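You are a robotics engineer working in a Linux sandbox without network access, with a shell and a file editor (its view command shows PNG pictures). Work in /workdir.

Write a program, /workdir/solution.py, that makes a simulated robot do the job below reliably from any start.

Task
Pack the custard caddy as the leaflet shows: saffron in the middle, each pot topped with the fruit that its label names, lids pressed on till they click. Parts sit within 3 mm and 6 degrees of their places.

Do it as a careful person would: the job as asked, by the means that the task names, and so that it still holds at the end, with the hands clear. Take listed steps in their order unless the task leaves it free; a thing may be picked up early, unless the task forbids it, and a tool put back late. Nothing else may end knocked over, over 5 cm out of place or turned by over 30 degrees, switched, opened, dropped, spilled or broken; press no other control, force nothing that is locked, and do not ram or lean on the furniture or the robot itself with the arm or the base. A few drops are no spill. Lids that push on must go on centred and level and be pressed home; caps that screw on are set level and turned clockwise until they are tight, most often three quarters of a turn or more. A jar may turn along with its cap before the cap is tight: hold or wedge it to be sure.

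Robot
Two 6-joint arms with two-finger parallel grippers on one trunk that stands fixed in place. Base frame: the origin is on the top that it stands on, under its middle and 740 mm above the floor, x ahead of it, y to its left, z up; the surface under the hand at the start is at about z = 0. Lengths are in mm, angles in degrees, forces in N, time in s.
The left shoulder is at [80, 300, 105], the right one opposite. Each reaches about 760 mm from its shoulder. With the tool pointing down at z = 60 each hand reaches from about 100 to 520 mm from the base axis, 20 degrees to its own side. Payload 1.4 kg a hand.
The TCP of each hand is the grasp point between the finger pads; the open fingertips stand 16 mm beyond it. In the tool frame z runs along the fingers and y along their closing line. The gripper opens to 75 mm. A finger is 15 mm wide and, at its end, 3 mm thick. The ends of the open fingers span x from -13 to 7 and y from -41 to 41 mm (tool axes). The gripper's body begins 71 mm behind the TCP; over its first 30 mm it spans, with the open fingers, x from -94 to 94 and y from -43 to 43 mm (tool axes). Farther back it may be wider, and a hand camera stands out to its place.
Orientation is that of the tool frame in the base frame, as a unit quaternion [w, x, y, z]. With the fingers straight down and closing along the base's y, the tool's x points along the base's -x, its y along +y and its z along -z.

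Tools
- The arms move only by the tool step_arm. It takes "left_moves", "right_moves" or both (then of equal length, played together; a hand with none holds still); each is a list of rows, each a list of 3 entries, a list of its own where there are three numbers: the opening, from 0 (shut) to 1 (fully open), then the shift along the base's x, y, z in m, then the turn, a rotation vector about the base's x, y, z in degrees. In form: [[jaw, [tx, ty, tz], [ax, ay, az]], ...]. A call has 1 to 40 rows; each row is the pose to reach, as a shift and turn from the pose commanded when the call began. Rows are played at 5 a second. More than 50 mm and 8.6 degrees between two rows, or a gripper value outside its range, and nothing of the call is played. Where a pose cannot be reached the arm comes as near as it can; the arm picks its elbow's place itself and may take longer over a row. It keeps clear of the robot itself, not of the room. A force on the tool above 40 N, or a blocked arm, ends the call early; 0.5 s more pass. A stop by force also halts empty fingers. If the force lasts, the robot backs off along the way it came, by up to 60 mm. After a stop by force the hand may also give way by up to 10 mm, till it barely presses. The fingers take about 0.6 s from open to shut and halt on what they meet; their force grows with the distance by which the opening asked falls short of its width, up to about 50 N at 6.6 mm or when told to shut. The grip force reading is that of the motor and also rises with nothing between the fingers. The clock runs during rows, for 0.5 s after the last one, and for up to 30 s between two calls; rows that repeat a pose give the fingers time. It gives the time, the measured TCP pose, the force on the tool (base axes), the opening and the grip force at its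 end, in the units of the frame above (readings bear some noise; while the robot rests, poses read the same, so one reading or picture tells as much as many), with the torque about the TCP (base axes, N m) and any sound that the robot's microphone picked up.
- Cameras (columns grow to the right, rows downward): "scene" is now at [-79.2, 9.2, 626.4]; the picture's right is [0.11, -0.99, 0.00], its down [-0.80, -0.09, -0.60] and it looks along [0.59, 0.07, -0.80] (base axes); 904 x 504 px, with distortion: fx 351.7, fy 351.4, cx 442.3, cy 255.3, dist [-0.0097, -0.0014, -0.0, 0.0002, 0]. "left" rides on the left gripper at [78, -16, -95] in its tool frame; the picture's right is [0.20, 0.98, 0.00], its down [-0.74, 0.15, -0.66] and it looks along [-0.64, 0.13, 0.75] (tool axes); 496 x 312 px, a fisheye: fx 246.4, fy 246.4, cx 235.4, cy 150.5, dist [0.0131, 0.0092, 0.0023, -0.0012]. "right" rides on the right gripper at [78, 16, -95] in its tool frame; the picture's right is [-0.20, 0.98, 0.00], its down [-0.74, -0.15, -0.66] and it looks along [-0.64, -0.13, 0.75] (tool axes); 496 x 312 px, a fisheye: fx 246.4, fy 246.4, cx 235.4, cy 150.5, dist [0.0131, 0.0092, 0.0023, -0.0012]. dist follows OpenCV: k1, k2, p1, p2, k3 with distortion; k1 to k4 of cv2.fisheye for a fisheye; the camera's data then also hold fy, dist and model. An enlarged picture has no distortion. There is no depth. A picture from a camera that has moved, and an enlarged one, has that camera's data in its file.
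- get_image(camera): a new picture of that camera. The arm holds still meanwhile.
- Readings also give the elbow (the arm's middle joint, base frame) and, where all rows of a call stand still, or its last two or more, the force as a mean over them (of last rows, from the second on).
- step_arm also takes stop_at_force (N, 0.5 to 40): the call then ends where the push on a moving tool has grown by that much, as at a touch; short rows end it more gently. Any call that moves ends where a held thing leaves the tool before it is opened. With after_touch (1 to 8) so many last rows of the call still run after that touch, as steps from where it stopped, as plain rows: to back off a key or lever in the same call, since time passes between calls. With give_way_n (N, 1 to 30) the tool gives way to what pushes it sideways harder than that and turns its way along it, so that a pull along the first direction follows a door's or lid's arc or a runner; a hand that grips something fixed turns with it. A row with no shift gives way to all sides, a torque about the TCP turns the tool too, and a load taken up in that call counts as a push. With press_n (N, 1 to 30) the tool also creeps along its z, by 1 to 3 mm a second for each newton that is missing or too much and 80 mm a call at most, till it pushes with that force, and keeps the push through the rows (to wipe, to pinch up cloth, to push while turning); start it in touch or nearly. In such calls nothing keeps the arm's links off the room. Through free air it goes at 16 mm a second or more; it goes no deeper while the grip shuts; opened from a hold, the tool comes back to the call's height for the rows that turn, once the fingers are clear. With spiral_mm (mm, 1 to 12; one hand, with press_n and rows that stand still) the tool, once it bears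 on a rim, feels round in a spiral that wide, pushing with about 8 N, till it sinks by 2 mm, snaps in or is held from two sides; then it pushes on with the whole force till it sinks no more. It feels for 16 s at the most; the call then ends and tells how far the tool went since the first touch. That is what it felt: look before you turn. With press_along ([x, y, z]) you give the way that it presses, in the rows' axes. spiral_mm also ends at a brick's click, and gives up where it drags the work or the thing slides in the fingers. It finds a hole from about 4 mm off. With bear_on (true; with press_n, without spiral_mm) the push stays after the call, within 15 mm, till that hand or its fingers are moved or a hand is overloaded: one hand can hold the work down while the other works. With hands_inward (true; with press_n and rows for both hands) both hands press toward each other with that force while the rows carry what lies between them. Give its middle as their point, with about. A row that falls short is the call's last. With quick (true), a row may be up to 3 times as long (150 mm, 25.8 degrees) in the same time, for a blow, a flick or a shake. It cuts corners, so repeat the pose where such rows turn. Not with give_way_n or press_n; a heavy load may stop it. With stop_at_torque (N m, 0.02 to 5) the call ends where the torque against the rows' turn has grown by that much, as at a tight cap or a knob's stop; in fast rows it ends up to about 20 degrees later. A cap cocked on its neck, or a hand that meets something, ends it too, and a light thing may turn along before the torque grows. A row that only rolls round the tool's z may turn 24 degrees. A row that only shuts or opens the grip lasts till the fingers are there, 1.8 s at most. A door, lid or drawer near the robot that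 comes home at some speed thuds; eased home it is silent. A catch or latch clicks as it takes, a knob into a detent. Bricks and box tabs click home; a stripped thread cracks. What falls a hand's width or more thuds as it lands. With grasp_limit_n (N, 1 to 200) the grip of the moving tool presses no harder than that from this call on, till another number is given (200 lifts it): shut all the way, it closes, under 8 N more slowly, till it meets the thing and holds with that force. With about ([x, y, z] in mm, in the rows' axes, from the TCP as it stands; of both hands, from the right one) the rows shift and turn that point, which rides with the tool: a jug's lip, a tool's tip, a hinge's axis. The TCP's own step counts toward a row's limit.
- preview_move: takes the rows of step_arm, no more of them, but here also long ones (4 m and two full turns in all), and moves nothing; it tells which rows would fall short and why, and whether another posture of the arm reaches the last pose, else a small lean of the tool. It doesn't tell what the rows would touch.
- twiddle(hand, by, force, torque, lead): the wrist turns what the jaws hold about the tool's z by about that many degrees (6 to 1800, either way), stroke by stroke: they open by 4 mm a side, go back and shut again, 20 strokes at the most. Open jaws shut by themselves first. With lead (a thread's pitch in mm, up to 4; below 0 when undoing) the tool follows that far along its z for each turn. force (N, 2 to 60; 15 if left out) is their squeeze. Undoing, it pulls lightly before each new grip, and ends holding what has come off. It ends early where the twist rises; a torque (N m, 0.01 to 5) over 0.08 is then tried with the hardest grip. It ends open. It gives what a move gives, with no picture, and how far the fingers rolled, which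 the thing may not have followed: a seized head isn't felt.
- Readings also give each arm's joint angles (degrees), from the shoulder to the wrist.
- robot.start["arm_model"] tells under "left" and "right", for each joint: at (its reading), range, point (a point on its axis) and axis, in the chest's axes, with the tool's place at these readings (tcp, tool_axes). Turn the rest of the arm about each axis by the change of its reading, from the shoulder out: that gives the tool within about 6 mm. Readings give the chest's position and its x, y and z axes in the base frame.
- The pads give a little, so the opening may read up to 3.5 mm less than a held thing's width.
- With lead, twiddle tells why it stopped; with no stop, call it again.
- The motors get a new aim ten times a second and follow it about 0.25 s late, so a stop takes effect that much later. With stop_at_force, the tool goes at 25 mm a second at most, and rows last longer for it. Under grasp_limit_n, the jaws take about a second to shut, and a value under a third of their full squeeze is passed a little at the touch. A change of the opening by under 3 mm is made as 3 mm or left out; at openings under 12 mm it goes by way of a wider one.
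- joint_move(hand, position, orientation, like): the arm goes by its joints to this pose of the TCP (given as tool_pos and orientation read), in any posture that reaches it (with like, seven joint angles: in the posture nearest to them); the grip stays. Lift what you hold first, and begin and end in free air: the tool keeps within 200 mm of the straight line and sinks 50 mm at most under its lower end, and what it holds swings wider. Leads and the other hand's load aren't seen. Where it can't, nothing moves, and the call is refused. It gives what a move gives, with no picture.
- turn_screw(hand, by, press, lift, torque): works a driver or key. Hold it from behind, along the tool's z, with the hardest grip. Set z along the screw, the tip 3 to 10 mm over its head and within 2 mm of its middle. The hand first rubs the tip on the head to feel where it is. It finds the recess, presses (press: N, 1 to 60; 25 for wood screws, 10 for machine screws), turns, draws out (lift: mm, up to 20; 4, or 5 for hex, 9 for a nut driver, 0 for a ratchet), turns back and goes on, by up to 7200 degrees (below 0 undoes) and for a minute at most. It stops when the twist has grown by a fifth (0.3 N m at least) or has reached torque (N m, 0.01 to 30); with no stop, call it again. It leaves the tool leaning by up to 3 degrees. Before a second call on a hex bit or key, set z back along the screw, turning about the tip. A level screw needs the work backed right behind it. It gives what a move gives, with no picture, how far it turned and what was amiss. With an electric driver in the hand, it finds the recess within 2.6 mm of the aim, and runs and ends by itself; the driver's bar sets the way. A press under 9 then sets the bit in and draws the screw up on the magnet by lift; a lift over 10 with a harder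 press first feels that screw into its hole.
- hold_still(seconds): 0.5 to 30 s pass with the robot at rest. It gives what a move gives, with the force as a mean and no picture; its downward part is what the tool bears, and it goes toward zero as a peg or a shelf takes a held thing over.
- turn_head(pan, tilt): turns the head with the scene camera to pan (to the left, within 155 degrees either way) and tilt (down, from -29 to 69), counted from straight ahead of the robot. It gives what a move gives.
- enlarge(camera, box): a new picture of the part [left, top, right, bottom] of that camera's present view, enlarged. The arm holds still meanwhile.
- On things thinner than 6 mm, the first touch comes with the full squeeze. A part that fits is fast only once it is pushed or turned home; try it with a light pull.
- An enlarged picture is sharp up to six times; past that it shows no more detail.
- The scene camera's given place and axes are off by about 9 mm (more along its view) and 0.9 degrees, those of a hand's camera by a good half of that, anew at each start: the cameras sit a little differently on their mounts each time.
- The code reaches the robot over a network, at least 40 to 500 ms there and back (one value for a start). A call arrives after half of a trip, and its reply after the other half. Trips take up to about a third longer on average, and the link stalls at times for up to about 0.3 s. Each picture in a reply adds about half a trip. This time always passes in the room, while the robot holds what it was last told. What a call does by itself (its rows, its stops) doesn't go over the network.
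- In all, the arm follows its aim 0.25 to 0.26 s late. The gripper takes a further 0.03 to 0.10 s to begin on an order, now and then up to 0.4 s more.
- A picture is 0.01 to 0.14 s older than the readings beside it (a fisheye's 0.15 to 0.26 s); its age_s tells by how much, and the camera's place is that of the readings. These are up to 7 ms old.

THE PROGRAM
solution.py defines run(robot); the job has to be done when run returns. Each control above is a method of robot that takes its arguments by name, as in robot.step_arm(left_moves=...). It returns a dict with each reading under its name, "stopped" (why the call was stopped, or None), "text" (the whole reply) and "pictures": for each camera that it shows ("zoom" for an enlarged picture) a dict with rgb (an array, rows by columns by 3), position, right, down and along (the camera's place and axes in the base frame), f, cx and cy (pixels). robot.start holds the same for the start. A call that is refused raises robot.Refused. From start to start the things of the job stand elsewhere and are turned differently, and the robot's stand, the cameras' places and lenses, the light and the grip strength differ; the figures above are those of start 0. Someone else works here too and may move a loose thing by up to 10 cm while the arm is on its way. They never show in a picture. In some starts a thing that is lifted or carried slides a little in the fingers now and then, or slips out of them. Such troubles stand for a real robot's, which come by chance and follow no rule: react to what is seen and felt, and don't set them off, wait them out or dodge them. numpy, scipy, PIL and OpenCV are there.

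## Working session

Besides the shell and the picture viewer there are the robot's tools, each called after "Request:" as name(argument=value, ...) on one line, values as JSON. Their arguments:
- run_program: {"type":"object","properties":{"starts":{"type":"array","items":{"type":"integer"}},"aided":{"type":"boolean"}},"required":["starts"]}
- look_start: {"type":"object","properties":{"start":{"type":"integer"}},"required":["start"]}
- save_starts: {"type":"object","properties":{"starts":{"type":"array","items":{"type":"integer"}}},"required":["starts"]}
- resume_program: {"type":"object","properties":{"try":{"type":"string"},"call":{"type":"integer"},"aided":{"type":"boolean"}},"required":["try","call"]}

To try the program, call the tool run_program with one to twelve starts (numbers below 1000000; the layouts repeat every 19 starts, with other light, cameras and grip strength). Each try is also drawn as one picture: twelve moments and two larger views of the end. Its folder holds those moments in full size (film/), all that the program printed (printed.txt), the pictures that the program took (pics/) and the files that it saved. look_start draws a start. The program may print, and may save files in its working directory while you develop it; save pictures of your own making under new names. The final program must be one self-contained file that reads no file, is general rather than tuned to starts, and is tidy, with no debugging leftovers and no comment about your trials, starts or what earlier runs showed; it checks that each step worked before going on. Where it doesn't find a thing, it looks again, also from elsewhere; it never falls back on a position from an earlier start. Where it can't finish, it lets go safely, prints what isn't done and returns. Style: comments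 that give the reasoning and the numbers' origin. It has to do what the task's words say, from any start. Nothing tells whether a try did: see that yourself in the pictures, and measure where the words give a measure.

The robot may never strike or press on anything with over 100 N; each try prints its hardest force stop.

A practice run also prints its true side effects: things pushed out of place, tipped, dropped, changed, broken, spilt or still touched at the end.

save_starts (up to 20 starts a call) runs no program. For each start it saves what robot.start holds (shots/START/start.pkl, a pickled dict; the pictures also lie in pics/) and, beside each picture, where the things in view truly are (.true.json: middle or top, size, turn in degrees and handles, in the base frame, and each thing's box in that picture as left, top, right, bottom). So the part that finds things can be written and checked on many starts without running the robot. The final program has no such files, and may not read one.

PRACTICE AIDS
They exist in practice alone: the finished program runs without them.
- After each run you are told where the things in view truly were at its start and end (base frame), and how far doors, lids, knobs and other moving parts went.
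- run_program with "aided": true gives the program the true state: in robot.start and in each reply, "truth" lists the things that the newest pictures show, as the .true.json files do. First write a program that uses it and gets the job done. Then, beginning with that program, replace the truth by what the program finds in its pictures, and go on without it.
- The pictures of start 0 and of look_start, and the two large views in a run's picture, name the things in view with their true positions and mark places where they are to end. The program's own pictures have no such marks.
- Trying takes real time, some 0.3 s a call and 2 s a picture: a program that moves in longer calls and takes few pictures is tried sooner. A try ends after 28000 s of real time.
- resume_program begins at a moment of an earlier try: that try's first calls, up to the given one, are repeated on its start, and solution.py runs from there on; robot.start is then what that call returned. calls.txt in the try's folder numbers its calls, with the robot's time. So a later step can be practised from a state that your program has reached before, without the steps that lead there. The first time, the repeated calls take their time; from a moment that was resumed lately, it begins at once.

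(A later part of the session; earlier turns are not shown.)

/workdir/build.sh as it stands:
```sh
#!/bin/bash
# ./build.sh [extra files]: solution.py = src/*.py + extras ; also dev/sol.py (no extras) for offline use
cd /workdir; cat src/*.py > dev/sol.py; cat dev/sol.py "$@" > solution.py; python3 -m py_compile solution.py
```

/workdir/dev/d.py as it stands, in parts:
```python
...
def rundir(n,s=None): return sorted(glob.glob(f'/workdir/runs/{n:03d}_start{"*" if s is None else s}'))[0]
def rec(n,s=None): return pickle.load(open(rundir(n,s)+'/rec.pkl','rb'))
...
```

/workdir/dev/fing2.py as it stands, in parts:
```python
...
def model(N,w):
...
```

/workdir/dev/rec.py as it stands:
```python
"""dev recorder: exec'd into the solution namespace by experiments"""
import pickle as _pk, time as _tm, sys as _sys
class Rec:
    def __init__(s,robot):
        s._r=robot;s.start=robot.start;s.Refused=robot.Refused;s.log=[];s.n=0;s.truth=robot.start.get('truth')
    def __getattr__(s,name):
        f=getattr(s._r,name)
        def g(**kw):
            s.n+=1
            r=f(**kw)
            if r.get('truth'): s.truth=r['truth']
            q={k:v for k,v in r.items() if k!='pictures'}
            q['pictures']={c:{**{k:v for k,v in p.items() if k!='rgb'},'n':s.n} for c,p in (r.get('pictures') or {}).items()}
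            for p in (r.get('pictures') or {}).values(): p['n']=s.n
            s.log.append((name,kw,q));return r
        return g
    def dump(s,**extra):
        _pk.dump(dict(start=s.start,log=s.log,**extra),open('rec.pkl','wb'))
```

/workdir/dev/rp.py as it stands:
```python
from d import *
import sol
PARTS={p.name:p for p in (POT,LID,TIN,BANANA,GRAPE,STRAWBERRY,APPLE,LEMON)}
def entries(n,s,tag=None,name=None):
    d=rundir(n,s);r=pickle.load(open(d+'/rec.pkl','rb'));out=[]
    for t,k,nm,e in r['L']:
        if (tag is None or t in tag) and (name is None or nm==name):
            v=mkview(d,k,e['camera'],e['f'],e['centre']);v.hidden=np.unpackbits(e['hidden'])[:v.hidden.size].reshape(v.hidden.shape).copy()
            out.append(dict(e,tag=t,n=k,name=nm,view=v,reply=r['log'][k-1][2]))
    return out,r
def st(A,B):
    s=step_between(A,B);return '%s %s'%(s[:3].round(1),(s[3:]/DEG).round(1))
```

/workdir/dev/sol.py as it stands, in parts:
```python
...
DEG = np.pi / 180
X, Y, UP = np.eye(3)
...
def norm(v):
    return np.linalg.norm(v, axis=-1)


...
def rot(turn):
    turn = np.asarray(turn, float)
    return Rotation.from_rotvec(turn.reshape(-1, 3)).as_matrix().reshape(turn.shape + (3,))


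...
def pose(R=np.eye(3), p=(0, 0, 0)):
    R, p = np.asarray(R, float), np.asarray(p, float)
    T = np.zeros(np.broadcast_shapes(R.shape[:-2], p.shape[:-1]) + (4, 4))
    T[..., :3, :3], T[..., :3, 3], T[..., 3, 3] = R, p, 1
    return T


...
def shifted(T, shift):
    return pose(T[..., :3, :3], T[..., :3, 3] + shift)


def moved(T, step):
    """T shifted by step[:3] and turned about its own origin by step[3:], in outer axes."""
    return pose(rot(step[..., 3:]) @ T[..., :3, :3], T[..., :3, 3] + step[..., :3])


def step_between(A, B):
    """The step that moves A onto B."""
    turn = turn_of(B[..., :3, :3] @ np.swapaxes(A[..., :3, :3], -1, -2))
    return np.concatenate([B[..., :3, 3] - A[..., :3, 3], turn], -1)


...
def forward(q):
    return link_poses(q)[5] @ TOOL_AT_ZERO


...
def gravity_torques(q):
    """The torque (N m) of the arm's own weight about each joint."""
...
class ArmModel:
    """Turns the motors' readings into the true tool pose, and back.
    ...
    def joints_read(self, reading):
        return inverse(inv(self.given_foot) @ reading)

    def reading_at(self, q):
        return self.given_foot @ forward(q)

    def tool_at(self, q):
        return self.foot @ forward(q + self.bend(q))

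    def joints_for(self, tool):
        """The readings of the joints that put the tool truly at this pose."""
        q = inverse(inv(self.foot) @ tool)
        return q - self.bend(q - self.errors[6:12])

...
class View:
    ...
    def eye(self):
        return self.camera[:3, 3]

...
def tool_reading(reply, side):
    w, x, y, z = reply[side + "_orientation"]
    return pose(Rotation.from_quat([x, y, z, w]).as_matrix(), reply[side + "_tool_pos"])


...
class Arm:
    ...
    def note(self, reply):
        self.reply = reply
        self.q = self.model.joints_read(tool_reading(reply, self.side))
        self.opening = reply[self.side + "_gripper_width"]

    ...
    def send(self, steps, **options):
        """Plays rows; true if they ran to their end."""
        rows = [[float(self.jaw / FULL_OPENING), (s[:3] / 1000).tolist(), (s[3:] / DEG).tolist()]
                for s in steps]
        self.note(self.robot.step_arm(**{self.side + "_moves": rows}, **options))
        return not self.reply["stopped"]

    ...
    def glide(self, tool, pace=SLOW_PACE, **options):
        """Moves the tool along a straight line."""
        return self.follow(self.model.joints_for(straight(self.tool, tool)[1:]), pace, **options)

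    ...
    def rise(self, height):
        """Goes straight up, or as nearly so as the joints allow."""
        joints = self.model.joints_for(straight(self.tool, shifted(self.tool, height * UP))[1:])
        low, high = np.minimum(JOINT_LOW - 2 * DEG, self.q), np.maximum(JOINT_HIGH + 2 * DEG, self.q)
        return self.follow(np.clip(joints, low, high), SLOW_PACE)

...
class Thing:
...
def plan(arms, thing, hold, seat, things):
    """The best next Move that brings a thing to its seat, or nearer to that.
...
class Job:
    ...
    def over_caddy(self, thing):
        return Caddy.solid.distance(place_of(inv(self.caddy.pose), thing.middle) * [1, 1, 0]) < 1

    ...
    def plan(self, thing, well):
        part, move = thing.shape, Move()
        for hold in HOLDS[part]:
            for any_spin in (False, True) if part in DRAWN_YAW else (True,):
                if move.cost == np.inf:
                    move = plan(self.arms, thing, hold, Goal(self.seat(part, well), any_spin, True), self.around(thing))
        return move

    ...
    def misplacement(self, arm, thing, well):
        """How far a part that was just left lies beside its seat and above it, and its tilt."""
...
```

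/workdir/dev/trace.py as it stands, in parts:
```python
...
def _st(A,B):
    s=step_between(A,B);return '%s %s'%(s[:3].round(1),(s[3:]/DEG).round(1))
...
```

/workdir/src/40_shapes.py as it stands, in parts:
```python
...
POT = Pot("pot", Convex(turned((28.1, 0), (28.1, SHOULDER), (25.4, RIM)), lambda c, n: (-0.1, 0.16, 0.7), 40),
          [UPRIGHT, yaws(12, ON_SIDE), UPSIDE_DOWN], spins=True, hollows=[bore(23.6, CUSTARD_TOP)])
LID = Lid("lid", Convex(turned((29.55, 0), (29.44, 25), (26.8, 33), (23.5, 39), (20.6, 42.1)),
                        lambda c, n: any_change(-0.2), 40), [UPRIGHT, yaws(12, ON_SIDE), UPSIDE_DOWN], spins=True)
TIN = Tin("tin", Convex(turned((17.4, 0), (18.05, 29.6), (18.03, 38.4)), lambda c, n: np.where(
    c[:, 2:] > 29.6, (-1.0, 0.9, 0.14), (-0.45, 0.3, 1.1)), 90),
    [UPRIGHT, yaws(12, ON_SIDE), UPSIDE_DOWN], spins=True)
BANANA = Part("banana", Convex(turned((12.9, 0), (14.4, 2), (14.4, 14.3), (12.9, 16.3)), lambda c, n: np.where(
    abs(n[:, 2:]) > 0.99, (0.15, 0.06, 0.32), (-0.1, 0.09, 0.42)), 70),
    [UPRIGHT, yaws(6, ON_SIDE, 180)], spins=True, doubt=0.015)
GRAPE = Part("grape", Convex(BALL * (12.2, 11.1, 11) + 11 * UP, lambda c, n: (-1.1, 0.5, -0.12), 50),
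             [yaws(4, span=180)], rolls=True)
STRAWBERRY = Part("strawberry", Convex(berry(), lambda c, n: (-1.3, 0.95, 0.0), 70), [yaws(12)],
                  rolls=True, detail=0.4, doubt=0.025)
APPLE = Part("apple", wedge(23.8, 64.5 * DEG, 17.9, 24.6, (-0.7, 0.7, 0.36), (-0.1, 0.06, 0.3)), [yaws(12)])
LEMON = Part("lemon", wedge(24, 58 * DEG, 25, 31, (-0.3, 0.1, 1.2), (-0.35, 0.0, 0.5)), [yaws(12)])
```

```bash
cd /workdir && cut -c1-200 runs/020_start3/trace.txt | grep -v 'caddy caddy' | sed -n '/plan lid/,$p' | head -75; cut -c1-200 runs/020_start3/trace.txt | grep -B5 -E 'TROUBLE' | head -14
```

```text
327 plan lid apple cost 3.4 right final (True, True, 0) lean 22 at [ 495. -286.   27.]
329 inspect lid sc 0.68 sh 1.00 d [ 0.9 -2.   1.6] [-0.3 -0.1  0.1] tilt 12
331 inspect lid sc 0.64 sh 1.00 d [-1.  -0.2  0.2] [ 0.  -0.2 -0. ] tilt 12
334 before grip [2.  0.4 3.1] [ 0.1 -0.4 -0.2] F [1.6, 0.7, -0.9] w 74.9   
335 inspect lid sc 0.66 sh 1.00 d [-0.1  0.3  0.5] [-0.2 -0.   0. ] tilt 12
336 gripped w 56.9 f 5.7
338 in hand lid sc 0.71 sh 0.92 d [-0.7  0.2 -0.7] [ 0.6 -0.1 -0.1] tilt 12 (0.71 0.71)
341 in hand lid sc 0.61 sh 0.92 d [-0.6 -0.2 -0.8] [ 0.3  0.6 -0. ] tilt 0 (0.61 0.62)
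344 in hand lid sc 0.70 sh 0.92 d [-0.5 -0.3 -0.9] [0.6 0.4 0. ] tilt 1 (0.70 0.70)
349 above [-0.  -0.2 -0.9] [ 0.1  0.1 -0. ] F [2.0, 1.6, 0.0] w 58.5   
350 down [-1.5 -0.4  2.2] [ 0.   0.2 -0. ] F [0.8, -0.1, 0.9] w 58.5   
354 placed lid sc 0.82 sh 1.00 d [-0.7 -0.4  2.1] [ 0.1 -0.1 -0. ] tilt 0 TRUE tilt 0 z [58.0, 101.0] local [-49.9  48.6  80. ] yaw 149 seen [-49.6  49.3  79.7] yaw 140
357 above [0.  0.4 7.6] [-0.   0.1  0.1] F [0.9, 0.7, 0.2] w 0.0   
358 down [-0.3  0.2  5.4] [ 0.2 -0.1  0.1] F [0.8, 1.0, -0.5] w 0.0 0  
359 down [-0.6 -0.1  3.8] [ 0.2 -0.1  0.1] F [0.7, 1.4, 0.4] w 0.0 1  
360 down [-0.5 -0.   1.9] [ 0.2 -0.1  0.1] F [0.8, 0.5, 0.8] w 0.0 2  
361 down [0.1 0.3 0.7] [ 0.4 -0.3  0.1] F [0.7, 1.3, 0.7] w 0.0 3  
362 down [0.  0.5 0.4] [ 0.6 -0.5  0.2] F [0.1, 0.5, 0.7] w 0.0 4  
363 down [0.3 0.5 0.4] [ 0.6 -0.6  0. ] F [1.0, 1.1, 2.2] w 0.0 5  
364 down [0.  0.6 0.2] [ 0.8 -0.7  0.1] F [-0.3, 0.7, 0.8] w 0.0 6  
365 down [ 0.2  0.6 -0. ] [ 1.  -0.9  0.2] F [0.6, 0.0, 3.6] w 0.0 7  
366 down [ 0.1  0.5 -0.1] [ 1.2 -1.1  0.2] F [0.4, 1.4, 3.8] w 0.0 8  
367 down [-0.1  0.6 -0.3] [ 1.5 -1.4  0.1] F [1.4, 0.3, 3.8] w 0.0 9  
368 down [ 0.6  1.2 -0.5] [ 1.6 -1.5  0.2] F [1.0, 0.1, 3.9] w 0.0 10  
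369 down [ 0.6  1.4 -0.6] [ 1.9 -1.6  0.1] F [-0.1, 0.5, 4.2] w 0.0 11  
370 down [ 2.3  3.2 -0.1] [ 2.3 -2.1  0.2] F [0.5, 1.3, 4.3] w 0.0 12  
371 down [3.8 4.6 0.1] [ 2.8 -2.6  0.2] F [-0.1, 1.1, 6.6] w 0.0 13  
372 down [ 3.3  3.7 -0. ] [ 2.8 -2.6  0.2] F [-0.2, -0.9, 5.2] w 0.0 14  
373 down [ 3.8  4.1 -0.2] [ 2.9 -2.7  0.2] F [0.1, 0.7, 6.0] w 0.0 15  
376 placed lid sc 0.77 sh 0.94 d [-0.4  0.1  2.4] [ 0.1 -0.   0. ] tilt 0 TRUE tilt 0 z [58.0, 101.0] local [-50.9  49.6  80. ] yaw 149 seen [-50.1  49.6  80. ] yaw 140
376 plan lid apple cost 3.7 left final (True, True, 0) lean 15 at [420.  53.  80.]
379 inspect lid sc 0.76 sh 1.00 d [-1.3 -1.8 -0. ] [0.2 0.1 0. ] tilt 0
382 inspect lid sc 0.76 sh 1.00 d [1.  2.1 0.3] [-0.1 -0.4 -0. ] tilt 0
384 before grip [-0.5  0.9 -0.8] [ 0.2  0.1 -0.2] F [-1.0, 0.3, -0.4] w 74.9   
385 inspect lid sc 0.75 sh 0.98 d [-0.6  0.6 -0.4] [-0.1 -0.1 -0. ] tilt 0
386 gripped w 59.3 f 6.6
388 in hand lid sc 0.72 sh 0.90 d [ 0.1 -0.   0.2] [-0.2 -0.1  0. ] tilt 1 (0.72 0.72)
390 in hand lid sc 0.69 sh 0.89 d [0.1 0.  0.2] [-0.2 -0.2 -0. ] tilt 0 (0.69 0.69)
393 in hand lid sc 0.75 sh 0.89 d [0.1 0.  0.2] [-0.1 -0.2 -0. ] tilt 0 (0.75 0.75)
396 above [-0.5 -0.  -0.4] [0.1 0.1 0. ] F [-1.5, 0.1, -2.0] w 59.3   
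397 down [-0.3  0.3 -0.7] [-0.1  0.4  0. ] F [1.0, -2.4, 1.7] w 59.3   
401 placed lid sc 0.82 sh 1.00 d [0.  0.7 2.5] [ 0.1 -0.2 -0. ] tilt 0 TRUE tilt 0 z [58.0, 101.0] local [-50.9  49.6  80. ] yaw 174 seen [-50.7  50.1  80. ] yaw 165
405 above [-1.1  0.7  7.9] [ 0.   0.3 -0.2] F [0.4, 0.0, 0.6] w 0.0   
406 down [-1.5  0.8  5.7] [ 0.1  0.4 -0.2] F [-0.4, -1.1, 1.1] w 0.0 0  
407 down [-1.9  1.1  3.2] [ 0.3  0.5 -0.2] F [-0.7, 0.3, 0.4] w 0.0 1  
408 down [-1.6  1.1  1.7] [ 0.2  0.4 -0.2] F [0.2, 0.2, -0.3] w 0.0 2  
409 down [-1.7  0.9 -0.1] [ 0.2  0.4 -0.2] F [0.3, 0.3, 2.3] w 0.0 3  
410 down [-1.9  0.7 -0.2] [ 0.1  0.3 -0.2] F [1.6, -1.2, 3.6] w 0.0 4  
411 down [-1.6  0.8 -0.4] [ 0.1  0.3 -0.2] F [0.0, -1.1, 5.6] w 0.0 5  
412 down [-1.5  1.2 -0.6] [-0.1  0.1 -0.2] F [0.1, 0.5, 4.9] w 0.0 6  
413 down [-1.4  1.2 -0.6] [-0.1 -0.  -0.1] F [0.3, -0.4, 5.4] w 0.0 7  
414 down [-2.  -0.3 -0.7] [-0.1 -0.1 -0.4] F [1.8, -1.4, 9.4] w 0.0 8  
415 down [-1.3  0.9 -1.1] [-0.5 -0.5 -0.3] F [-0.6, 0.2, 5.8] w 0.0 9  
416 down [-1.5  0.6 -1.2] [-0.6 -0.5 -0.3] F [0.5, -0.2, 7.4] w 0.0 10  
417 down [-1.7  0.4 -1.4] [-0.7 -0.8 -0.2] F [-1.9, 1.1, 8.4] w 0.0 11  
418 down [-1.4  0.6 -1.5] [-0.7 -0.8 -0.2] F [-0.4, -0.4, 9.1] w 0.0 12  
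419 down [-1.3  0.9 -1.5] [-0.7 -0.9 -0.3] F [-0.9, -0.5, 11.1] w 0.0 13  
420 down [-1.7  0.8 -1.8] [-1.  -1.3 -0.3] F [-1.7, 0.3, 10.5] w 0.0 14  
421 down [-1.5  1.  -1.9] [-1.  -1.3 -0.3] F [-0.4, 1.3, 11.5] w 0.0 15  
424 placed lid sc 0.77 sh 0.97 d [0.8 0.3 2.4] [ 0.2 -0.1 -0. ] tilt 0 TRUE tilt 0 z [58.0, 101.0] local [-50.9  50.6  80. ] yaw 174 seen [-50.4  50.9  80. ] yaw 165
424 plan lid apple cost 3.9 left final (True, True, 0) lean 15 at [422.  54.  80.]
426 inspect lid sc 0.77 sh 1.00 d [-0.7 -0.9  0.1] [0.1 0.3 0. ] tilt 0
429 inspect lid sc 0.80 sh 1.00 d [ 0.5  1.4 -0.1] [ 0.  -0.2 -0. ] tilt 0
430 before grip [ 0.5  0.7 -0.3] [-0.1  0.   0. ] F [0.2, 0.8, 0.8] w 74.9   
431 inspect lid sc 0.76 sh 1.00 d [-1.8 -1.5 -0.4] [-0.1 -0.1 -0. ] tilt 0
432 gripped w 58.9 f 7.1
434 in hand lid sc 0.80 sh 0.83 d [ 1.1 -1.   2.2] [-0.4 -0.5  0. ] tilt 0 (0.80 0.80)
436 in hand lid sc 0.73 sh 0.83 d [ 0.4 -0.   3. ] [ 0.3 -0.5 -0. ] tilt 2 (0.57 0.73)
439 in hand lid sc 0.74 sh 0.83 d [1.3 0.7 2.2] [ 0.3 -0.5 -0. ] tilt 1 (0.74 0.74)
444 above [-0.7 -0.1 -1.1] [-0.1  0.2 -0.2] F [0.5, -0.7, -0.9] w 58.9   
445 down [-0.4 -0.4 -0.1] [0.1 0.3 0.1] F [0.2, 0.0, -0.6] w 58.9   
449 placed lid sc 0.82 sh 1.00 d [-0.4  0.4  2.3] [ 0.3 -0.2  0. ] tilt 0 TRUE tilt 0 z [58.0, 101.0] local [-50.9  49.6  80. ] yaw -116 seen [-50.4  49.6  79.9] yaw -125
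450 way 5.3
453 above [-0.1  0.4  6.9] [ 0.1  0.2 -0.1] F [0.2, 0.0, 0.1] w 0.0   
454 down [-0.3  0.7  6.5] [0.2 0.2 0. ] F [0.4, 0.0, 0.9] w 0.0 0  
80 caddy caddy sc 0.87 sh 0.85 d [1.  1.2 0.1] [ 0.1 -0.   0.2] tilt 0
81 placed tin sc 0.48 sh 1.00 d [ 0.7 -2.3  1.2] [-5.4 -4.6  0. ] tilt 7 TRUE tilt 0 z [11.0, 50.0] local [ 1.  -0.5 31. ] yaw 35 seen [ 2.3  0.8 31.6] yaw -5
81 plan pot banana cost 3.6 left final (True, True, 0) lean 15 at [330. 265.  37.]
83 inspect pot sc 0.43 sh 1.00 d [2.1 1.1 0.3] [ 0.6 -0.5  0. ] tilt 0
85 inspect pot sc 0.03 sh 1.00 d [-1.3  1.6 -2.4] [-0.2 -0.2 -0. ] tilt 0
85 TROUBLE the pot isn't where it was
--
197 caddy caddy sc 0.71 sh 0.34 d [1.4 0.3 0.3] [-0.2 -0.   0.2] tilt 0
198 placed pot sc 0.49 sh 1.00 d [-0.5  2.   1.3] [ 3.   0.8 -0. ] tilt 3 TRUE tilt 0 z [11.0, 64.0] local [-49.2 -51.4  38. ] yaw 161 seen [-51.9 -50.5  39. ] yaw 40
198 plan apple apple cost 8.2 left final (True, False, 0) lean 22 at [ 252. -200.   21.]
200 inspect apple sc 0.62 sh 1.00 d [-2.4 -1.5  1.2] [ 0.2  0.6 -0.7] tilt 1
202 inspect apple sc 0.41 sh 1.00 d [ 1.2  0.9 -0.3] [ 0.1 -0.1  0.2] tilt 1
203 TROUBLE something is in the fingers' way at the apple
--
```

```bash
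cd /workdir/dev && sed -n '352,360p' ../runs/020_start3/calls.txt | cut -c1-150; cat > x.py <<'E'
from rp import *
def jac(q):
    T=forward(q);return np.array([step_between(T,forward(q+1e-5*e))/1e-5 for e in np.eye(6)]).T
for s in (3,8):
  r=rec(20,s);L=r['log'];k=0
  if s==3: print(L[372][2]['text']);print(L[372][2].keys())
  while k<len(L):
    n,kw,rp_=L[k];key=[x for x in kw if x.endswith('_moves')]
    if n=='step_arm' and abs(kw[key[0]][0][1][2]+0.002)<1e-9 and len(kw[key[0]])==3:
        side=key[0][:-6];m=ArmModel(side,*r['models'][side]);T0=tool_reading(L[k-1][2],side);D=[];Tq=[]
        for j in range(16):
            rr=L[k+j][2];T=tool_reading(rr,side);q=m.joints_read(T);qc=m.joints_read(shifted(T0,-2*(j+1)*UP));J=jac(q)
            W=np.r_[np.array(rr[side+'_force'])/1000,rr[side+'_wrist_torque']];D.append(qc-q);Tq.append(-J.T@W)
        D=np.array(D);Tq=np.array(Tq)
        print(s,k,side,'q',(q/DEG).round(),'lead',(D[-1]/DEG).round(1),'k',np.array([np.polyfit(D[4:,i],Tq[4:,i],1)[0] for i in range(6)]).round(),'lever',J[2].round(),'F',rr[side+'_force']);k+=16
    k+=1
E
python3 x.py
```

```text
352 616.4 s step_arm
353 616.7 s enlarge
354 617.2 s enlarge
355 623.1 s step_arm
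356 624.7 s step_arm
357 626.1 s step_arm
358 627.5 s step_arm
359 629.0 s step_arm
360 630.3 s step_arm
t: 648.7
left_tool_pos: [259.3, 371.6, 332.2]
left_orientation: [0.375, -0.164, 0.91, 0.066]
left_force: [1.5, 0.3, -0.2]
left_mean force: [0.16, 0.01, 0.15]
left_wrist_torque: [0.0, 0.03, -0.01]
left_gripper_width: 33.5
left_finger_force: 0.0
left_joint angles: [-19.6, -25.2, 0.0, 80.2, 80.2, 90.4, 0.6]
left_elbow: [-27.0, 269.0, 344.1]
right_tool_pos: [416.4, 80.6, 132.6]
right_orientation: [0.309, -0.375, 0.866, 0.123]
right_force: [0.1, 0.7, 6.0]
right_mean force: [0.34, 0.7, 7.41]
right_wrist_torque: [-0.07, 0.06, -0.01]
right_gripper_width: 0.0
right_finger_force: 1.3
right_joint angles: [47.4, 30.3, 0.0, 70.1, 40.7, 91.5, 0.1]
right_elbow: [163.9, -187.1, 333.0]
right joints allow a turn about the tool's z of: [120.0, -120.0]
chest position: [0.2, -0.1, 105.1]
chest axes: [[1.0, 0.0, 0.0001], [0.0, 1.0, 0.0], [-0.0001, 0.0, 1.0]]
head pan, tilt: [0.0, 56.0]
dict_keys(['stopped', 'text', 't', 'left_tool_pos', 'left_orientation', 'left_force', 'left_mean force', 'left_wrist_torque', 'left_gripper_width', 'left_finger_force', 'left_joint angles', 'left_elbow', 'right_tool_pos', 'right_orientation', 'right_force', 'right_mean force', 'right_wrist_torque', 'right_gripper_width', 'right_finger_force', 'right_joint angles', 'right_elbow', "right joints allow a turn about the tool's z of", 'chest position', 'chest axes', 'head pan, tilt', 'truth', 'pictures'])
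3 357 right q [ 47.  30. -20.  41.  -1.   0.] lead [ 0.   2.6  0.1  1.5 -0.  -0. ] k [-23.  72.  69.  19.  20.   0.] lever [   0. -501. -368. -116.   -3.   -1.] F [0.1, 0.7, 6.0]
3 405 left q [-35.  21.  -9.  55.  10. -32.] lead [ 0.1  1.9  2.1 -2.1 -0.2 -0. ] k [ 28.  78.  75.  -2. -10.  20.] lever [   0. -406. -311.  -59.    6.   -3.] F [-0.4, 1.3, 11.5]
3 453 left q [-35.  21.  -9.  55.  10. -32.] lead [ 0.1  2.   2.2 -2.4 -0.3  0. ] k [-102.   69.   87.   -5.   27.    3.] lever [   0. -407. -311.  -59.    6.   -3.] F [-0.4, 0.4, 11.5]
3 504 left q [-35.  21.  -9.  54.  10. -32.] lead [ 0.   2.4  1.4 -1.4  0.  -0.1] k [-39.  78.  92.  -9.  39.   2.] lever [   0. -408. -314.  -62.    6.   -3.] F [-0.9, 1.3, 9.8]
3 552 left q [-35.  21.  -8.  54.  10. -32.] lead [ 0.1  2.5  1.4 -1.1 -0.2  0.1] k [104.  80. 110.   8. -18.   9.] lever [   0. -409. -316.  -64.    6.   -3.] F [-1.4, 0.1, 7.9]
3 601 left q [-35.  21.  -9.  54.  10. -32.] lead [-0.1  2.2  1.6 -1.6  0.3 -0.3] k [-59.  83.  90.  -5.  10.   1.] lever [   0. -409. -314.  -62.    5.   -4.] F [-0.6, 0.2, 9.0]
3 649 left q [-35.  21.  -9.  55.  10. -32.] lead [ 0.1  2.   2.2 -2.1  0.   0. ] k [112.  86. 106. -13.  -5.   6.] lever [   0. -410. -314.  -62.    5.   -3.] F [-0.1, 0.9, 10.9]
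3 700 left q [-35.  21.  -9.  55.  10. -32.] lead [-0.   1.9  2.2 -2.  -0.   0.1] k [ 61.  59.  63.  -1. -29.  23.] lever [   0. -409. -313.  -61.    6.   -3.] F [-1.1, -0.2, 10.0]
8 379 right q [ 42.  27. -14.  45.   2.  -6.] lead [-0.1  1.7  1.8 -0.1  0.  -0.1] k [ 90.  90. 103.   4. -27.  20.] lever [   0. -465. -345.  -93.    1.   -1.] F [0.0, 0.5, 8.8]
8 428 left q [-39.  22.  -7.  48.  11. -21.] lead [ 0.1  2.4  1.1 -0.7 -0.  -0.1] k [-193.   59.   85.  -28.   26.    5.] lever [   0. -425. -327.  -74.   15.   -0.] F [-0.7, 0.1, 9.8]
8 477 left q [-37.  28. -18.  58.   2.  -7.] lead [ 0.   2.3  1.6 -1.5  0.  -0. ] k [112.  73.  75.   9.  -8.  -3.] lever [   0. -424. -299.  -48.    0.   -1.] F [-0.8, 1.3, 9.1]
8 526 left q [-36.  28. -18.  58.  -4.   8.] lead [ 0.2  2.   1.9 -1.1 -0.2  0.1] k [77. 70. 62.  2.  3.  4.] lever [   0. -427. -302.  -50.   -5.   -0.] F [-0.8, 0.5, 10.3]
8 595 left q [-34.  23.  -8.  49. -13.  22.] lead [ 0.1  2.   2.2 -1.6  0.1  0.2] k [-49.  56.  67.  -5.  22.  17.] lever [   0. -426. -324.  -72.  -20.   -1.] F [-1.5, 0.7, 7.5]
8 641 left q [-36.  28. -19.  59.  -4.   8.] lead [-0.1  2.2  1.5 -1.7  0.   0. ] k [ 85.  80.  90.  11. -23.   5.] lever [   0. -422. -297.  -45.   -6.   -1.] F [-0.4, 0.1, 10.1]
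```

```bash
cd /workdir && cat > tmp/ex.py <<'E'
_RESUME=('/workdir/runs/020_start3/state_0376.pkl',357)
def jac(q):
    T=forward(q);return np.array([step_between(T,forward(q+1e-5*e))/1e-5 for e in np.eye(6)]).T
def _experiment(job):
    arm=job.arms[1];arm.jaw=0;lid=[t for t in job.loose if t.shape is LID and job.over_caddy(t)][0]
    T0=arm.tool;arm.glide(shifted(T0,-8*UP));q0=arm.q.copy();T1=arm.tool
    K=np.array([80,80,80,15,15,15.]);per=-jac(q0)[2]/1000/K;prev=0
    for F in (3,6,9,12,15,18,21,24,27,30,33):
        aims=arm.model.reading_at(q0+np.array([prev,(prev+F)/2,F,F,F])[:,None]*per);prev=F
        ok=arm.send(step_between(aims[0],aims[1:]));r=arm.reply
        extra={k:v for k,v in r.items() if not k.startswith(('left','right','chest','head','text','truth','pictures'))}
        print(F,_st(T1,arm.tool),r['right_force'],r.get('right_mean force'),extra,((arm.q-q0)/DEG).round(1))
        if not ok or len(extra)>2: print(r['text'][:200],'...',r['text'][-300:]);break
    aims=arm.model.reading_at(q0+np.linspace(prev,0,8)[:,None]*per);arm.send(step_between(aims[0],aims[1:]));print(_st(T1,arm.tool),arm.reply['right_force'])
    arm.rise(40);job.misplacement(arm,lid,'apple')
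E
./build.sh dev/trace.py tmp/ex.py
```

```text
(no output)
```

Request:
resume_program(try="020_start3", call=357, aided=true)

```text
start 3: the program ran to its end; ended at 648 s after 14 calls; force stops 0; side effects: none; picture: runs/021_start3/film.png
truly, at the start (base frame, mm): custard caddy middle [363.0, 14.0, 15.0], turned -91.0 degrees; saffron tin middle [390.0, 449.0, 20.0], turned 40.0 degrees; custard pot middle [433.0, 356.0, 37.0], turned -167.0 degrees; custard pot middle [324.0, 273.0, 37.0], turned 91.0 degrees; custard pot middle [222.0, 379.0, 31.0], turned 118.0 degrees; custard pot middle [424.0, 274.0, 37.0], turned 91.0 degrees; ripe strawberry middle [225.0, -103.0, 14.0], turned 10.0 degrees; seedless grape middle [342.0, -161.0, 21.0], turned 149.0 degrees; apple piece middle [254.0, -193.0, 21.0], turned -147.0 degrees; banana slice middle [476.0, 206.0, 18.0], turned 97.0 degrees; dome lid middle [312.0, -320.0, 32.0], turned -16.0 degrees; dome lid middle [314.0, -423.0, 29.0], turned -79.0 degrees; dome lid middle [409.0, -331.0, 32.0], turned 77.0 degrees; dome lid middle [498.0, -275.0, 27.0], turned 10.0 degrees; lid board middle [355.0, -283.0, 5.0], turned -90.0 degrees; pot board middle [374.0, 277.0, 5.0], turned -89.0 degrees
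truly, at the end (base frame, mm): custard caddy middle [363.0, 14.0, 15.0], turned -91.0 degrees; saffron tin middle [365.0, 13.0, 31.0], turned -56.0 degrees; custard pot middle [414.0, -37.0, 38.0], turned 117.0 degrees; custard pot middle [315.0, -35.0, 38.0], turned 29.0 degrees; custard pot middle [315.0, 64.0, 38.0], turned 70.0 degrees; custard pot middle [415.0, 63.0, 38.0], turned 69.0 degrees; ripe strawberry middle [316.0, 65.0, 69.0], turned 5.0 degrees; seedless grape middle [314.0, -34.0, 66.0], turned 167.0 degrees; apple piece middle [418.0, 63.0, 66.0], turned -90.0 degrees; banana slice middle [415.0, -37.0, 63.0], turned 66.0 degrees; dome lid middle [314.0, -423.0, 29.0], turned -79.0 degrees; dome lid middle [415.0, 63.0, 79.0], turned 58.0 degrees; lemon wedge middle [374.0, 185.0, 20.0], turned 176.0 degrees; caddy leaflet middle [622.0, 26.0, 133.0], turned -89.0 degrees; pot board middle [374.0, 277.0, 5.0], turned -89.0 degrees; lid board middle [355.0, -283.0, 5.0], turned -90.0 degrees
3 [-2.1 -1.3 -2.2] [-0.4  0.5 -0.2] [0.7, -0.7, 1.7] [0.36, -0.29, 1.81] {'stopped': None, 't': 630.7} [ 0.1  0.1  0.2  0.4 -0.1  0.3]
6 [-2.5 -1.2 -3.4] [-0.4  0.6 -0.1] [-1.1, -0.7, 5.3] [-0.39, -0.44, 5.04] {'stopped': None, 't': 632.3} [0.1 0.  0.5 0.2 0.1 0.2]
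9 [-2.5 -1.2 -4.1] [-0.5  1.   0. ] [0.3, 0.2, 9.4] [0.4, 0.11, 8.69] {'stopped': None, 't': 633.9} [0.  0.4 0.  0.7 0.3 0.1]
12 [-3.3 -0.9 -5.1] [-0.4  1.   0. ] [0.2, 0.0, 10.4] [0.64, -0.12, 11.02] {'stopped': None, 't': 635.5} [0.1 0.2 0.5 0.3 0.3 0.2]
15 [-3.2 -1.2 -5.9] [-0.5  1.1  0. ] [-0.7, -1.0, 14.3] [0.01, -0.02, 14.21] {'stopped': None, 't': 637.1} [0.  0.3 0.5 0.3 0.4 0.2]
18 [-4.  -2.  -7.2] [-0.6  1.3  0. ] [-0.3, -0.2, 16.1] [-1.18, -0.81, 16.52] {'stopped': None, 't': 638.7} [-0.   0.2  0.9  0.3  0.5  0.2]
21 [-4.9 -1.9 -8.3] [-0.8  1.6  0.1] [-0.5, -0.6, 18.2] [-1.63, -1.52, 18.41] {'stopped': None, 't': 640.3} [0.1 0.4 0.7 0.6 0.5 0.2]
24 [ -6.2  -2.6 -12.1] [-1.1  1.9  0.1] [-0.4, 0.1, 23.1] [-0.22, -0.02, 22.44] {'stopped': None, 't': 641.9, 'heard': 'snap'} [0.1 0.4 1.4 0.2 0.5 0.3]
t: 641.9
left_tool_pos: [259.4, 371.7, 332.0]
left_orientation: [0.375, -0.164, 0.91, 0.066]
left_force: [-0.1, -0.8, -0.1]
left_mean force: [0.08, 0.61, 0.07]
left_wrist_torque: [0.02, 0.02, 0.0]
lef ... oint angles: [47.5, 32.2, 0.0, 67.7, 46.4, 91.0, 0.4]
right_elbow: [167.9, -182.1, 328.0]
right joints allow a turn about the tool's z of: [120.0, -120.0]
chest position: [0.2, -0.1, 105.1]
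chest axes: [[1.0, 0.0, 0.0003], [0.0, 1.0, 0.0], [-0.0003, 0.0, 1.0]]
head pan, tilt: [0.0, 56.0]
heard: snap
[-0.5 -1.  -0.7] [-0.1 -0.  -0.2] [-2.6, -2.7, -3.1]
calls 371 real 19 cpu 0
```

```bash
cd /workdir && cat runs/021_start3/trace.txt | cut -c1-220; echo; cut -c1-200 runs/020_start8/trace.txt | grep -v 'caddy caddy' | grep -B9 TROUBLE; cut -c1-220 runs/020_start*/trace.txt | grep -E 'placed (ap|ba|st|gr)'; cd dev; python3 - <<'E'
from rp import *
for s,n in ((3,203),(8,666)):
    r=rec(20,s)
    for k in range(n-4,n):
        nm,kw,rr=r['log'][k]
        if nm=='step_arm':
            key=[x for x in kw if x.endswith('_moves')][0];side=key[:-6];print(s,k+1,len(kw[key]),np.array(kw[key][-1][1])*1000,np.array(kw[key][-1][2]),rr[side+'_tool_pos'],rr[side+'_force'],rr[side+'_joint angles'],[ (a,b) for a,b in rr.items() if 'reach' in a or a in('heard',)])
E
```

```text
370 caddy caddy sc 0.89 sh 0.17 d [-0.5  0.5 -0.1] [0.  0.  0.1] tilt 0
371 placed lid sc 0.75 sh 0.92 d [-0.8 -0.6  1.2] [ 0.1 -0.1  0. ] tilt 0 TRUE tilt 0 z [57.0, 100.0] local [-49.9  48.6  79. ] yaw 149 seen [-49.4  49.2  78.8] yaw 140

182 down [ 0.9 -0.6  1.9] [-0.5 -0.4  0.3] F [0.0, -0.4, -1.1] w 55.4   
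186 placed pot sc 0.54 sh 1.00 d [-0.4 -0.3 -1. ] [0.1 0.2 0. ] tilt 0 TRUE tilt 0 z [11.0, 64.0] local [-50.1  50.4  38. ] yaw -13 seen [-50.3  49.9  36.7] yaw -30
186 plan banana banana cost 14.8 left final (True, True, 0) lean 15 at [254. 210.  13.]
188 inspect banana sc 0.75 sh 1.00 d [-1.2  3.4  0.2] [-1.6  1.8 -0.9] tilt 25
190 inspect banana sc 0.85 sh 1.00 d [ 0.2 -0.1  0.5] [-0.   0.3 -0. ] tilt 25
192 before grip [ 0.4  1.3 -0.5] [-0.1  0.1  0. ] F [-0.2, -0.5, -1.3] w 49.1   
193 inspect banana sc 0.77 sh 1.00 d [ 1.6 -0.9  1.1] [ 0.4 -0.6  0.2] tilt 26
194 gripped w 28.5 f 1.5
196 in hand banana sc 0.33 sh 0.79 d [ 1.4 -1.2 -3.7] [-13.5  15.4  -6.1] tilt 18 (0.25 0.33)
196 TROUBLE the banana can't be put there from this grip
--
235 down [0.4 0.1 0.1] [0.  0.1 0.1] F [-1.9, 0.9, -0.7] w 22.6   
239 placed banana sc 0.68 sh 1.00 d [ 0.  -3.4  0.1] [-0.3  0.7  0. ] tilt 1 TRUE tilt 0 z [55.0, 71.0] local [50.9 46.6 63. ] yaw -95 seen [50.  46.6 62.8] yaw -35
239 plan grape grape cost 7.5 right final (True, True, 0) lean 15 at [ 521. -423.   11.]
242 inspect grape sc 0.78 sh 1.00 d [ 1.6  0.7 -1.4] [ 0.   0.  -8.4] tilt 0
244 inspect grape sc 0.72 sh 1.00 d [ 0.5 -0.6 -0.9] [ 0.   0.  -0.5] tilt 0
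247 before grip [1.5 0.3 0.7] [-0.2 -0.3 -0.4] F [-1.5, 0.5, 0.1] w 42.9   
248 inspect grape sc 0.47 sh 1.00 d [ 2.1 -1.1  0.3] [0.  0.  0.4] tilt 0
249 gripped w 23.0 f 3.8
251 in hand grape sc 0.77 sh 0.58 d [-7.7  1.   4.2] [-0.   0.   1.3] tilt 1 (0.59 0.77)
251 TROUBLE the grape can't be put there from this grip
--
653 down [-1.1  1.9  0.1] [-0.7 -1.  -0.2] F [-0.2, -1.4, 6.3] w 0.0 11  
654 down [-1.2  1.7  0. ] [-0.8 -1.  -0.3] F [-0.2, 0.2, 7.7] w 0.0 12  
655 down [-1.  2. -0.] [-1.  -1.4 -0.2] F [-0.1, 0.8, 6.9] w 0.0 13  
656 down [-0.9  2.  -0.4] [-1.  -1.5 -0.2] F [-0.4, 0.2, 7.7] w 0.0 14  
657 down [-0.6  2.1 -0.5] [-1.2 -1.6 -0.2] F [-0.4, 0.1, 10.1] w 0.0 15  
660 placed lid sc 0.73 sh 1.00 d [0.3 0.5 2.2] [0.2 0.1 0. ] tilt 0 TRUE tilt 0 z [58.0, 101.0] local [50.9 49.6 80. ] yaw 11 seen [50.3 50.4 79.8] yaw 5
660 plan lid banana cost 4.3 left final (True, True, 0) lean 22 at [433.  15.  80.]
662 inspect lid sc 0.77 sh 1.00 d [-0.5 -1.4  0.2] [-0.   0.1  0. ] tilt 0
665 inspect lid sc 0.78 sh 1.00 d [0.6 1.4 0. ] [-0.1  0.   0. ] tilt 0
666 TROUBLE something is in the fingers' way at the lid
243 placed apple sc 0.88 sh 1.00 d [ 2.3 -0.2  0.4] [-0.3  4.9 -0.4] tilt 5 TRUE tilt 0 z [55.0, 77.0] local [-50.   51.6  66. ] yaw 0 seen [-49.9  52.3  65.6] yaw -1
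268 placed strawberry sc 0.87 sh 1.00 d [ 0.2 -0.8  0.1] [0.  0.  0.7] tilt 0 TRUE tilt 0 z [55.0, 84.0] local [-50.2 -50.4  69. ] yaw 96 seen [-50.2 -49.3  68.7] yaw 91
296 placed banana sc 0.80 sh 1.00 d [ 0.4 -0.4  0.2] [ 0.4 -0.2  0. ] tilt 0 TRUE tilt 0 z [55.0, 71.0] local [50.1 50.4 63. ] yaw 157 seen [50.4 50.5 62.8] yaw 60
327 placed grape sc 0.94 sh 1.00 d [-1.1  1.7  0.1] [0.  0.  5.6] tilt 0 TRUE tilt 0 z [55.0, 77.0] local [ 48.8 -50.7  66. ] yaw -102 seen [ 48.4 -51.2  65.6] yaw -99
239 placed banana sc 0.68 sh 1.00 d [ 0.  -3.4  0.1] [-0.3  0.7  0. ] tilt 1 TRUE tilt 0 z [55.0, 71.0] local [50.9 46.6 63. ] yaw -95 seen [50.  46.6 62.8] yaw -35
292 placed grape sc 0.94 sh 1.00 d [-1.3  0.3  0.2] [ 0.   0.  -0.6] tilt 0 TRUE tilt 0 z [55.0, 77.0] local [ 48.2 -50.3  66. ] yaw 123 seen [ 48.7 -49.7  65.7] yaw 125
321 placed apple sc 0.90 sh 1.00 d [-0.6  3.   0.2] [-3.3 -0.1 -0.4] tilt 3 TRUE tilt 0 z [55.0, 77.0] local [-49.   52.4  66. ] yaw -1 seen [-50.6  53.   65.4] yaw -0
349 placed strawberry sc 0.85 sh 1.00 d [2.  2.6 0.1] [ 0.   0.  -0.1] tilt 0 TRUE tilt 0 z [55.0, 84.0] local [-48.8 -46.7  69. ] yaw 88 seen [-48.9 -46.9  68.8] yaw 90
3 201 4 [  8.542 -14.946 -48.012] [ 0.711  0.86  -0.89 ] [230.9, -183.7, 88.4] [-0.4, 1.6, 0.4] [70.5, 44.6, 0.0, 51.6, 60.0, 92.8, 10.9] []
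3 203 9 [ 11.842 -14.05  -45.51 ] [-0.058  0.209  0.086] [243.5, -195.5, 41.6] [-0.8, 1.1, -0.7] [69.6, 49.7, 0.0, 53.1, 54.0, 92.5, 10.2] []
8 663 4 [ 12.861 -12.369 -46.175] [0.385 0.376 0.046] [398.1, 45.6, 118.3] [0.2, 0.7, 0.6] [36.5, 26.5, 0.0, 72.9, 62.3, 88.2, -2.5] []
8 666 9 [ 13.237 -12.224 -44.906] [-0.042 -0.183 -0.02 ] [412.5, 33.1, 69.4] [-3.6, 2.6, -2.1] [36.8, 31.3, 0.0, 76.8, 53.6, 88.4, -2.4] []
```

```bash
cd /workdir/dev && cat >> rp.py <<'E'
SH={x.name:x for x in (POT,LID,TIN,BANANA,GRAPE,STRAWBERRY,APPLE,LEMON,Board,Leaflet,Post,Plate,Caddy)}
class FakeRobot:
    def __init__(s,start): s.start=start
def job_at(n,s,k):
    d=pickle.load(open(rundir(n,s)+'/state_%04d.pkl'%k,'rb'));j=Job(FakeRobot(d['start']));f=lambda L:[Thing(SH[n],T) for n,T in L]
    j.caddy=Thing(Caddy,d['caddy']);j.fixed=f(d['fixed']);j.loose=f(d['loose']);j.packed={(SH[p],w):Thing(SH[p],T) for p,w,T in d['packed']}
    for a,(e,lead,jaw,c) in zip(j.arms,d['arms']): a.model=ArmModel(a.side,a.model.given_mount,e);a.lead,a.jaw,a.calibrated=lead,jaw,c
    return j
E
python3 - <<'E'
from rp import *
j=job_at(20,3,198);E,r=entries(20,3,['inspect'],'apple');t=[x for x in j.loose if x.shape is APPLE][0];t.pose=E[0]['pose'];m=j.plan(t,'apple');a=m.arm
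tool=E[1]['pose']@m.grip
for k in (198,200,202):
    rr=r['log'][k][2];a.note(rr);print(k+1,r['log'][k][0],st(tool,a.tool),(a.q/DEG).round(1),(a.model.joints_for(tool)/DEG).round(1), st(tool,a.model.tool_at(a.model.joints_for(tool))))
print(np.array([x[1] for x in r['log'][202][1]['left_moves']])*1000)
E
```

```text
199 step_arm [-17.3  28.1  89.4] [-0.6 -0.5  0.6] [-70.6  41.1 -42.9  67.2   3.  -11.6] [-69.8  49.6 -37.6  53.9   2.3 -10.4] [-0.  0. -0.] [0. 0. 0.]
201 step_arm [-11.5  15.1  42.3] [ 0.3 -0.3 -0.1] [-70.5  44.6 -38.4  60.    2.8 -10.9] [-69.8  49.6 -37.6  53.9   2.3 -10.4] [-0.  0. -0.] [0. 0. 0.]
203 step_arm [ 1.1  4.1 -4.5] [1.  0.1 0.1] [-69.6  49.8 -37.1  54.2   2.5 -10.3] [-69.8  49.6 -37.6  53.9   2.3 -10.4] [-0.  0. -0.] [0. 0. 0.]
[[  0.757  -0.754  -5.261]
 [  2.154  -1.931 -12.782]
 [  3.903  -4.1   -18.78 ]
 [  5.651  -6.266 -24.781]
 [  7.402  -8.444 -30.777]
 [  9.152 -10.618 -36.774]
 [ 10.915 -12.829 -42.716]
 [ 11.842 -14.05  -45.51 ]
 [ 11.842 -14.05  -45.51 ]]
```

```bash
cd /workdir/dev && cat > fr1.py <<'E'
from rp import *
def series(n,s,side):
    r=rec(n,s);m=ArmModel(side,*r['models'][side]);T=tool_reading(r['start'],side);out=[]
    L=r['log']
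    for k,(nm,kw,rr) in enumerate(L):
        if nm=='step_arm' and side+'_moves' in kw:
            rows=np.array([np.r_[np.array(x[1])*1000,np.array(x[2])*DEG] for x in kw[side+'_moves']])
            path=moved(T,rows);T=path[-1];read=tool_reading(rr,side)
            out.append((k+1,path,m.joints_read(read),rr[side+'_gripper_width'],norm(np.array(rr[side+'_force'])),rr['stopped']))
    return m,out
if __name__=='__main__':
  for n,s,side in ((20,3,'left'),(20,8,'left'),(19,7,'right'),(19,3,'left')):
    m,S=series(n,s,side);S=[x for x in S if x[0]<330 or n==19]
    q=np.array([x[2] for x in S]);tg=gravity_torques(q)
    def cmd(z,T): return m.joints_read(pose(T[...,:3,:3]@rot(z[3:]*DEG),T[...,:3,3]+z[:3]))
    def parts(z):
        c=np.array([cmd(z,x[1][-1]) for x in S]);d=(c-q)/DEG;dq=np.diff(q,axis=0,prepend=q[:1])/DEG
        last=np.array([cmd(z,x[1][-1])-cmd(z,x[1][max(-len(x[1]),-4)]) for x in S])/DEG
        res=[];co=[]
        for i in range(6):
            ok=(abs(dq[:,i])>1.2)&(np.sign(last[:,i])==np.sign(dq[:,i]))&(abs(last[:,i])>.2);sg=np.sign(dq[:,i])
            A=np.stack([1+0*sg,tg[:,i],sg,sg*(abs(tg[:,i])-abs(tg[:,i]).mean())],1);w=np.linalg.lstsq(A[ok],d[ok,i],rcond=None)[0];res.append((d[:,i]-A@w)*ok);co.append((w,ok.sum(),(d[:,i]-A[:,:2]@w[:2]),dq[:,i]))
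        return np.concatenate(res),co,res
    z=least_squares(lambda z:np.r_[parts(z)[0],z*.02],np.zeros(6),diff_step=None,x_scale=1,max_nfev=6,loss='soft_l1',f_scale=.2).x
    _,co,res=parts(z);print(n,s,side,z.round(1))
    for i in range(6): print('  j',i+1,co[i][0].round(2),co[i][1],'rms %.2f'%np.sqrt((res[i]**2).sum()/co[i][1]))
    if (n,s)==(20,3):
        for x,a,b,c,d in list(zip(S,co[1][2],co[1][3],co[2][2],co[2][3]))[40:85]: print(x[0],len(x[1]),'j2 lead %.2f dq %.1f | j3 lead %.2f dq %.1f'%(a,b,c,d))
E
python3 fr1.py
```

```text
20 3 left [-0.5  0.  -0.1 -0.   0.1  0.1]
  j 1 [-0.06  0.    0.1   0.  ] 39 rms 0.17
  j 2 [-0.04 -0.02  0.36  0.04] 62 rms 0.31
  j 3 [ 1.12 -0.24  0.22 -0.15] 88 rms 0.43
  j 4 [ 0.03  0.12  0.27 -0.05] 91 rms 0.33
  j 5 [ 0.09 -1.34  0.28 -1.59] 34 rms 0.17
  j 6 [-0.05 -0.    0.15  0.  ] 40 rms 0.19
115 3 j2 lead 0.05 dq 0.1 | j3 lead -0.65 dq -0.8
116 3 j2 lead -0.12 dq 0.4 | j3 lead -0.25 dq -0.5
117 6 j2 lead -0.51 dq -0.9 | j3 lead 0.01 dq 6.5
118 3 j2 lead -0.50 dq -0.0 | j3 lead 0.22 dq -0.2
119 8 j2 lead 0.67 dq 0.9 | j3 lead -0.31 dq -11.9
122 12 j2 lead 0.26 dq -36.6 | j3 lead -0.26 dq 44.5
124 4 j2 lead 0.61 dq 2.5 | j3 lead 0.07 dq 7.5
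126 9 j2 lead 0.38 dq 4.7 | j3 lead 0.18 dq 5.3
127 3 j2 lead -0.28 dq -0.1 | j3 lead -0.06 dq -0.6
128 3 j2 lead -0.30 dq -0.1 | j3 lead 0.52 dq 0.2
130 3 j2 lead -0.01 dq -0.3 | j3 lead 0.14 dq 0.4
131 8 j2 lead -0.57 dq -1.0 | j3 lead -0.62 dq -7.3
133 14 j2 lead -0.04 dq 13.9 | j3 lead -0.53 dq -18.2
136 4 j2 lead -0.88 dq -0.4 | j3 lead -0.04 dq 3.4
139 3 j2 lead -0.56 dq -0.3 | j3 lead -0.49 dq -0.5
140 3 j2 lead 0.14 dq 0.1 | j3 lead -0.47 dq -0.3
141 3 j2 lead 0.18 dq 0.3 | j3 lead -0.34 dq -0.1
142 6 j2 lead -0.03 dq 0.9 | j3 lead 0.98 dq 3.6
143 3 j2 lead 0.24 dq -0.3 | j3 lead 0.00 dq 1.0
144 8 j2 lead 0.05 dq -1.3 | j3 lead -0.34 dq -8.4
147 11 j2 lead -0.27 dq -19.2 | j3 lead 0.16 dq 13.4
149 4 j2 lead 0.59 dq 1.8 | j3 lead 0.10 dq 8.9
151 9 j2 lead 0.27 dq 3.1 | j3 lead 0.34 dq 7.6
152 3 j2 lead -0.35 dq -0.1 | j3 lead 0.13 dq 0.0
154 3 j2 lead -0.17 dq -0.2 | j3 lead 0.24 dq -0.1
155 8 j2 lead -0.44 dq -1.4 | j3 lead -0.59 dq -7.0
157 21 j2 lead -0.38 dq 23.2 | j3 lead 0.49 dq -40.9
158 6 j2 lead -0.93 dq 1.5 | j3 lead 0.03 dq 7.1
161 3 j2 lead -0.94 dq -1.6 | j3 lead 0.36 dq 3.4
164 3 j2 lead 0.21 dq -0.1 | j3 lead -0.20 dq 0.6
165 6 j2 lead 0.17 dq 0.7 | j3 lead 0.73 dq 3.7
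166 3 j2 lead 0.27 dq -0.1 | j3 lead 0.30 dq 0.4
167 8 j2 lead 0.18 dq -0.5 | j3 lead -0.52 dq -8.9
170 17 j2 lead -0.21 dq -62.0 | j3 lead 0.35 dq 55.8
172 15 j2 lead 0.10 dq 4.4 | j3 lead -0.02 dq -1.8
174 13 j2 lead 0.05 dq -3.1 | j3 lead 0.08 dq 1.7
176 5 j2 lead 0.12 dq 0.7 | j3 lead 0.27 dq 10.6
178 9 j2 lead -0.40 dq 3.4 | j3 lead 0.65 dq 8.9
179 3 j2 lead -0.07 dq -1.1 | j3 lead 0.11 dq 0.5
180 3 j2 lead 0.13 dq 0.6 | j3 lead -0.23 dq -0.4
182 3 j2 lead 0.09 dq 0.0 | j3 lead -0.16 dq -0.1
183 8 j2 lead -0.32 dq -1.9 | j3 lead -0.51 dq -8.0
185 21 j2 lead -0.10 dq 39.0 | j3 lead -0.37 dq -36.3
188 7 j2 lead 0.41 dq 8.6 | j3 lead -0.92 dq -8.4
191 5 j2 lead -0.77 dq -4.4 | j3 lead 0.16 dq 5.4
20 8 left [-0.   0.2  0.2 -0.1 -0.   0.2]
  j 1 [-0.02  0.    0.09  0.  ] 32 rms 0.26
  j 2 [-0.06 -0.02  0.48  0.05] 49 rms 0.24
  j 3 [-0.2   0.02  0.28 -0.  ] 72 rms 0.45
  j 4 [-0.11  0.17  0.23  0.04] 74 rms 0.36
  j 5 [-0.07  0.71  0.23  1.05] 25 rms 0.19
  j 6 [ 0.19  0.    0.23 -0.  ] 29 rms 0.28
19 7 right [-0.   1.  -1.3  0.1  0.1  0.9]
  j 1 [0.02 0.   0.13 0.  ] 52 rms 0.25
  j 2 [ 0.03  0.02  0.25 -0.02] 88 rms 0.26
  j 3 [ 1.49 -0.3   0.23  0.21] 95 rms 0.42
  j 4 [-0.27  0.18  0.3  -0.16] 94 rms 0.29
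  j 5 [-0.03  8.35  0.36  9.45] 42 rms 0.23
  j 6 [ 0.91  0.    0.18 -0.  ] 51 rms 0.24
19 3 left [ 0.2  0.5 -1.5  0.   0.1  0.2]
  j 1 [0.09 0.   0.1  0.  ] 41 rms 0.23
  j 2 [ 0.1  -0.03  0.43  0.02] 63 rms 0.28
  j 3 [ 0.49 -0.04  0.19  0.08] 111 rms 0.36
  j 4 [-0.2  -0.29  0.28 -0.03] 105 rms 0.35
  j 5 [-0.06  0.38  0.33  0.48] 32 rms 0.16
  j 6 [ 0.27  0.    0.19 -0.  ] 40 rms 0.21
```

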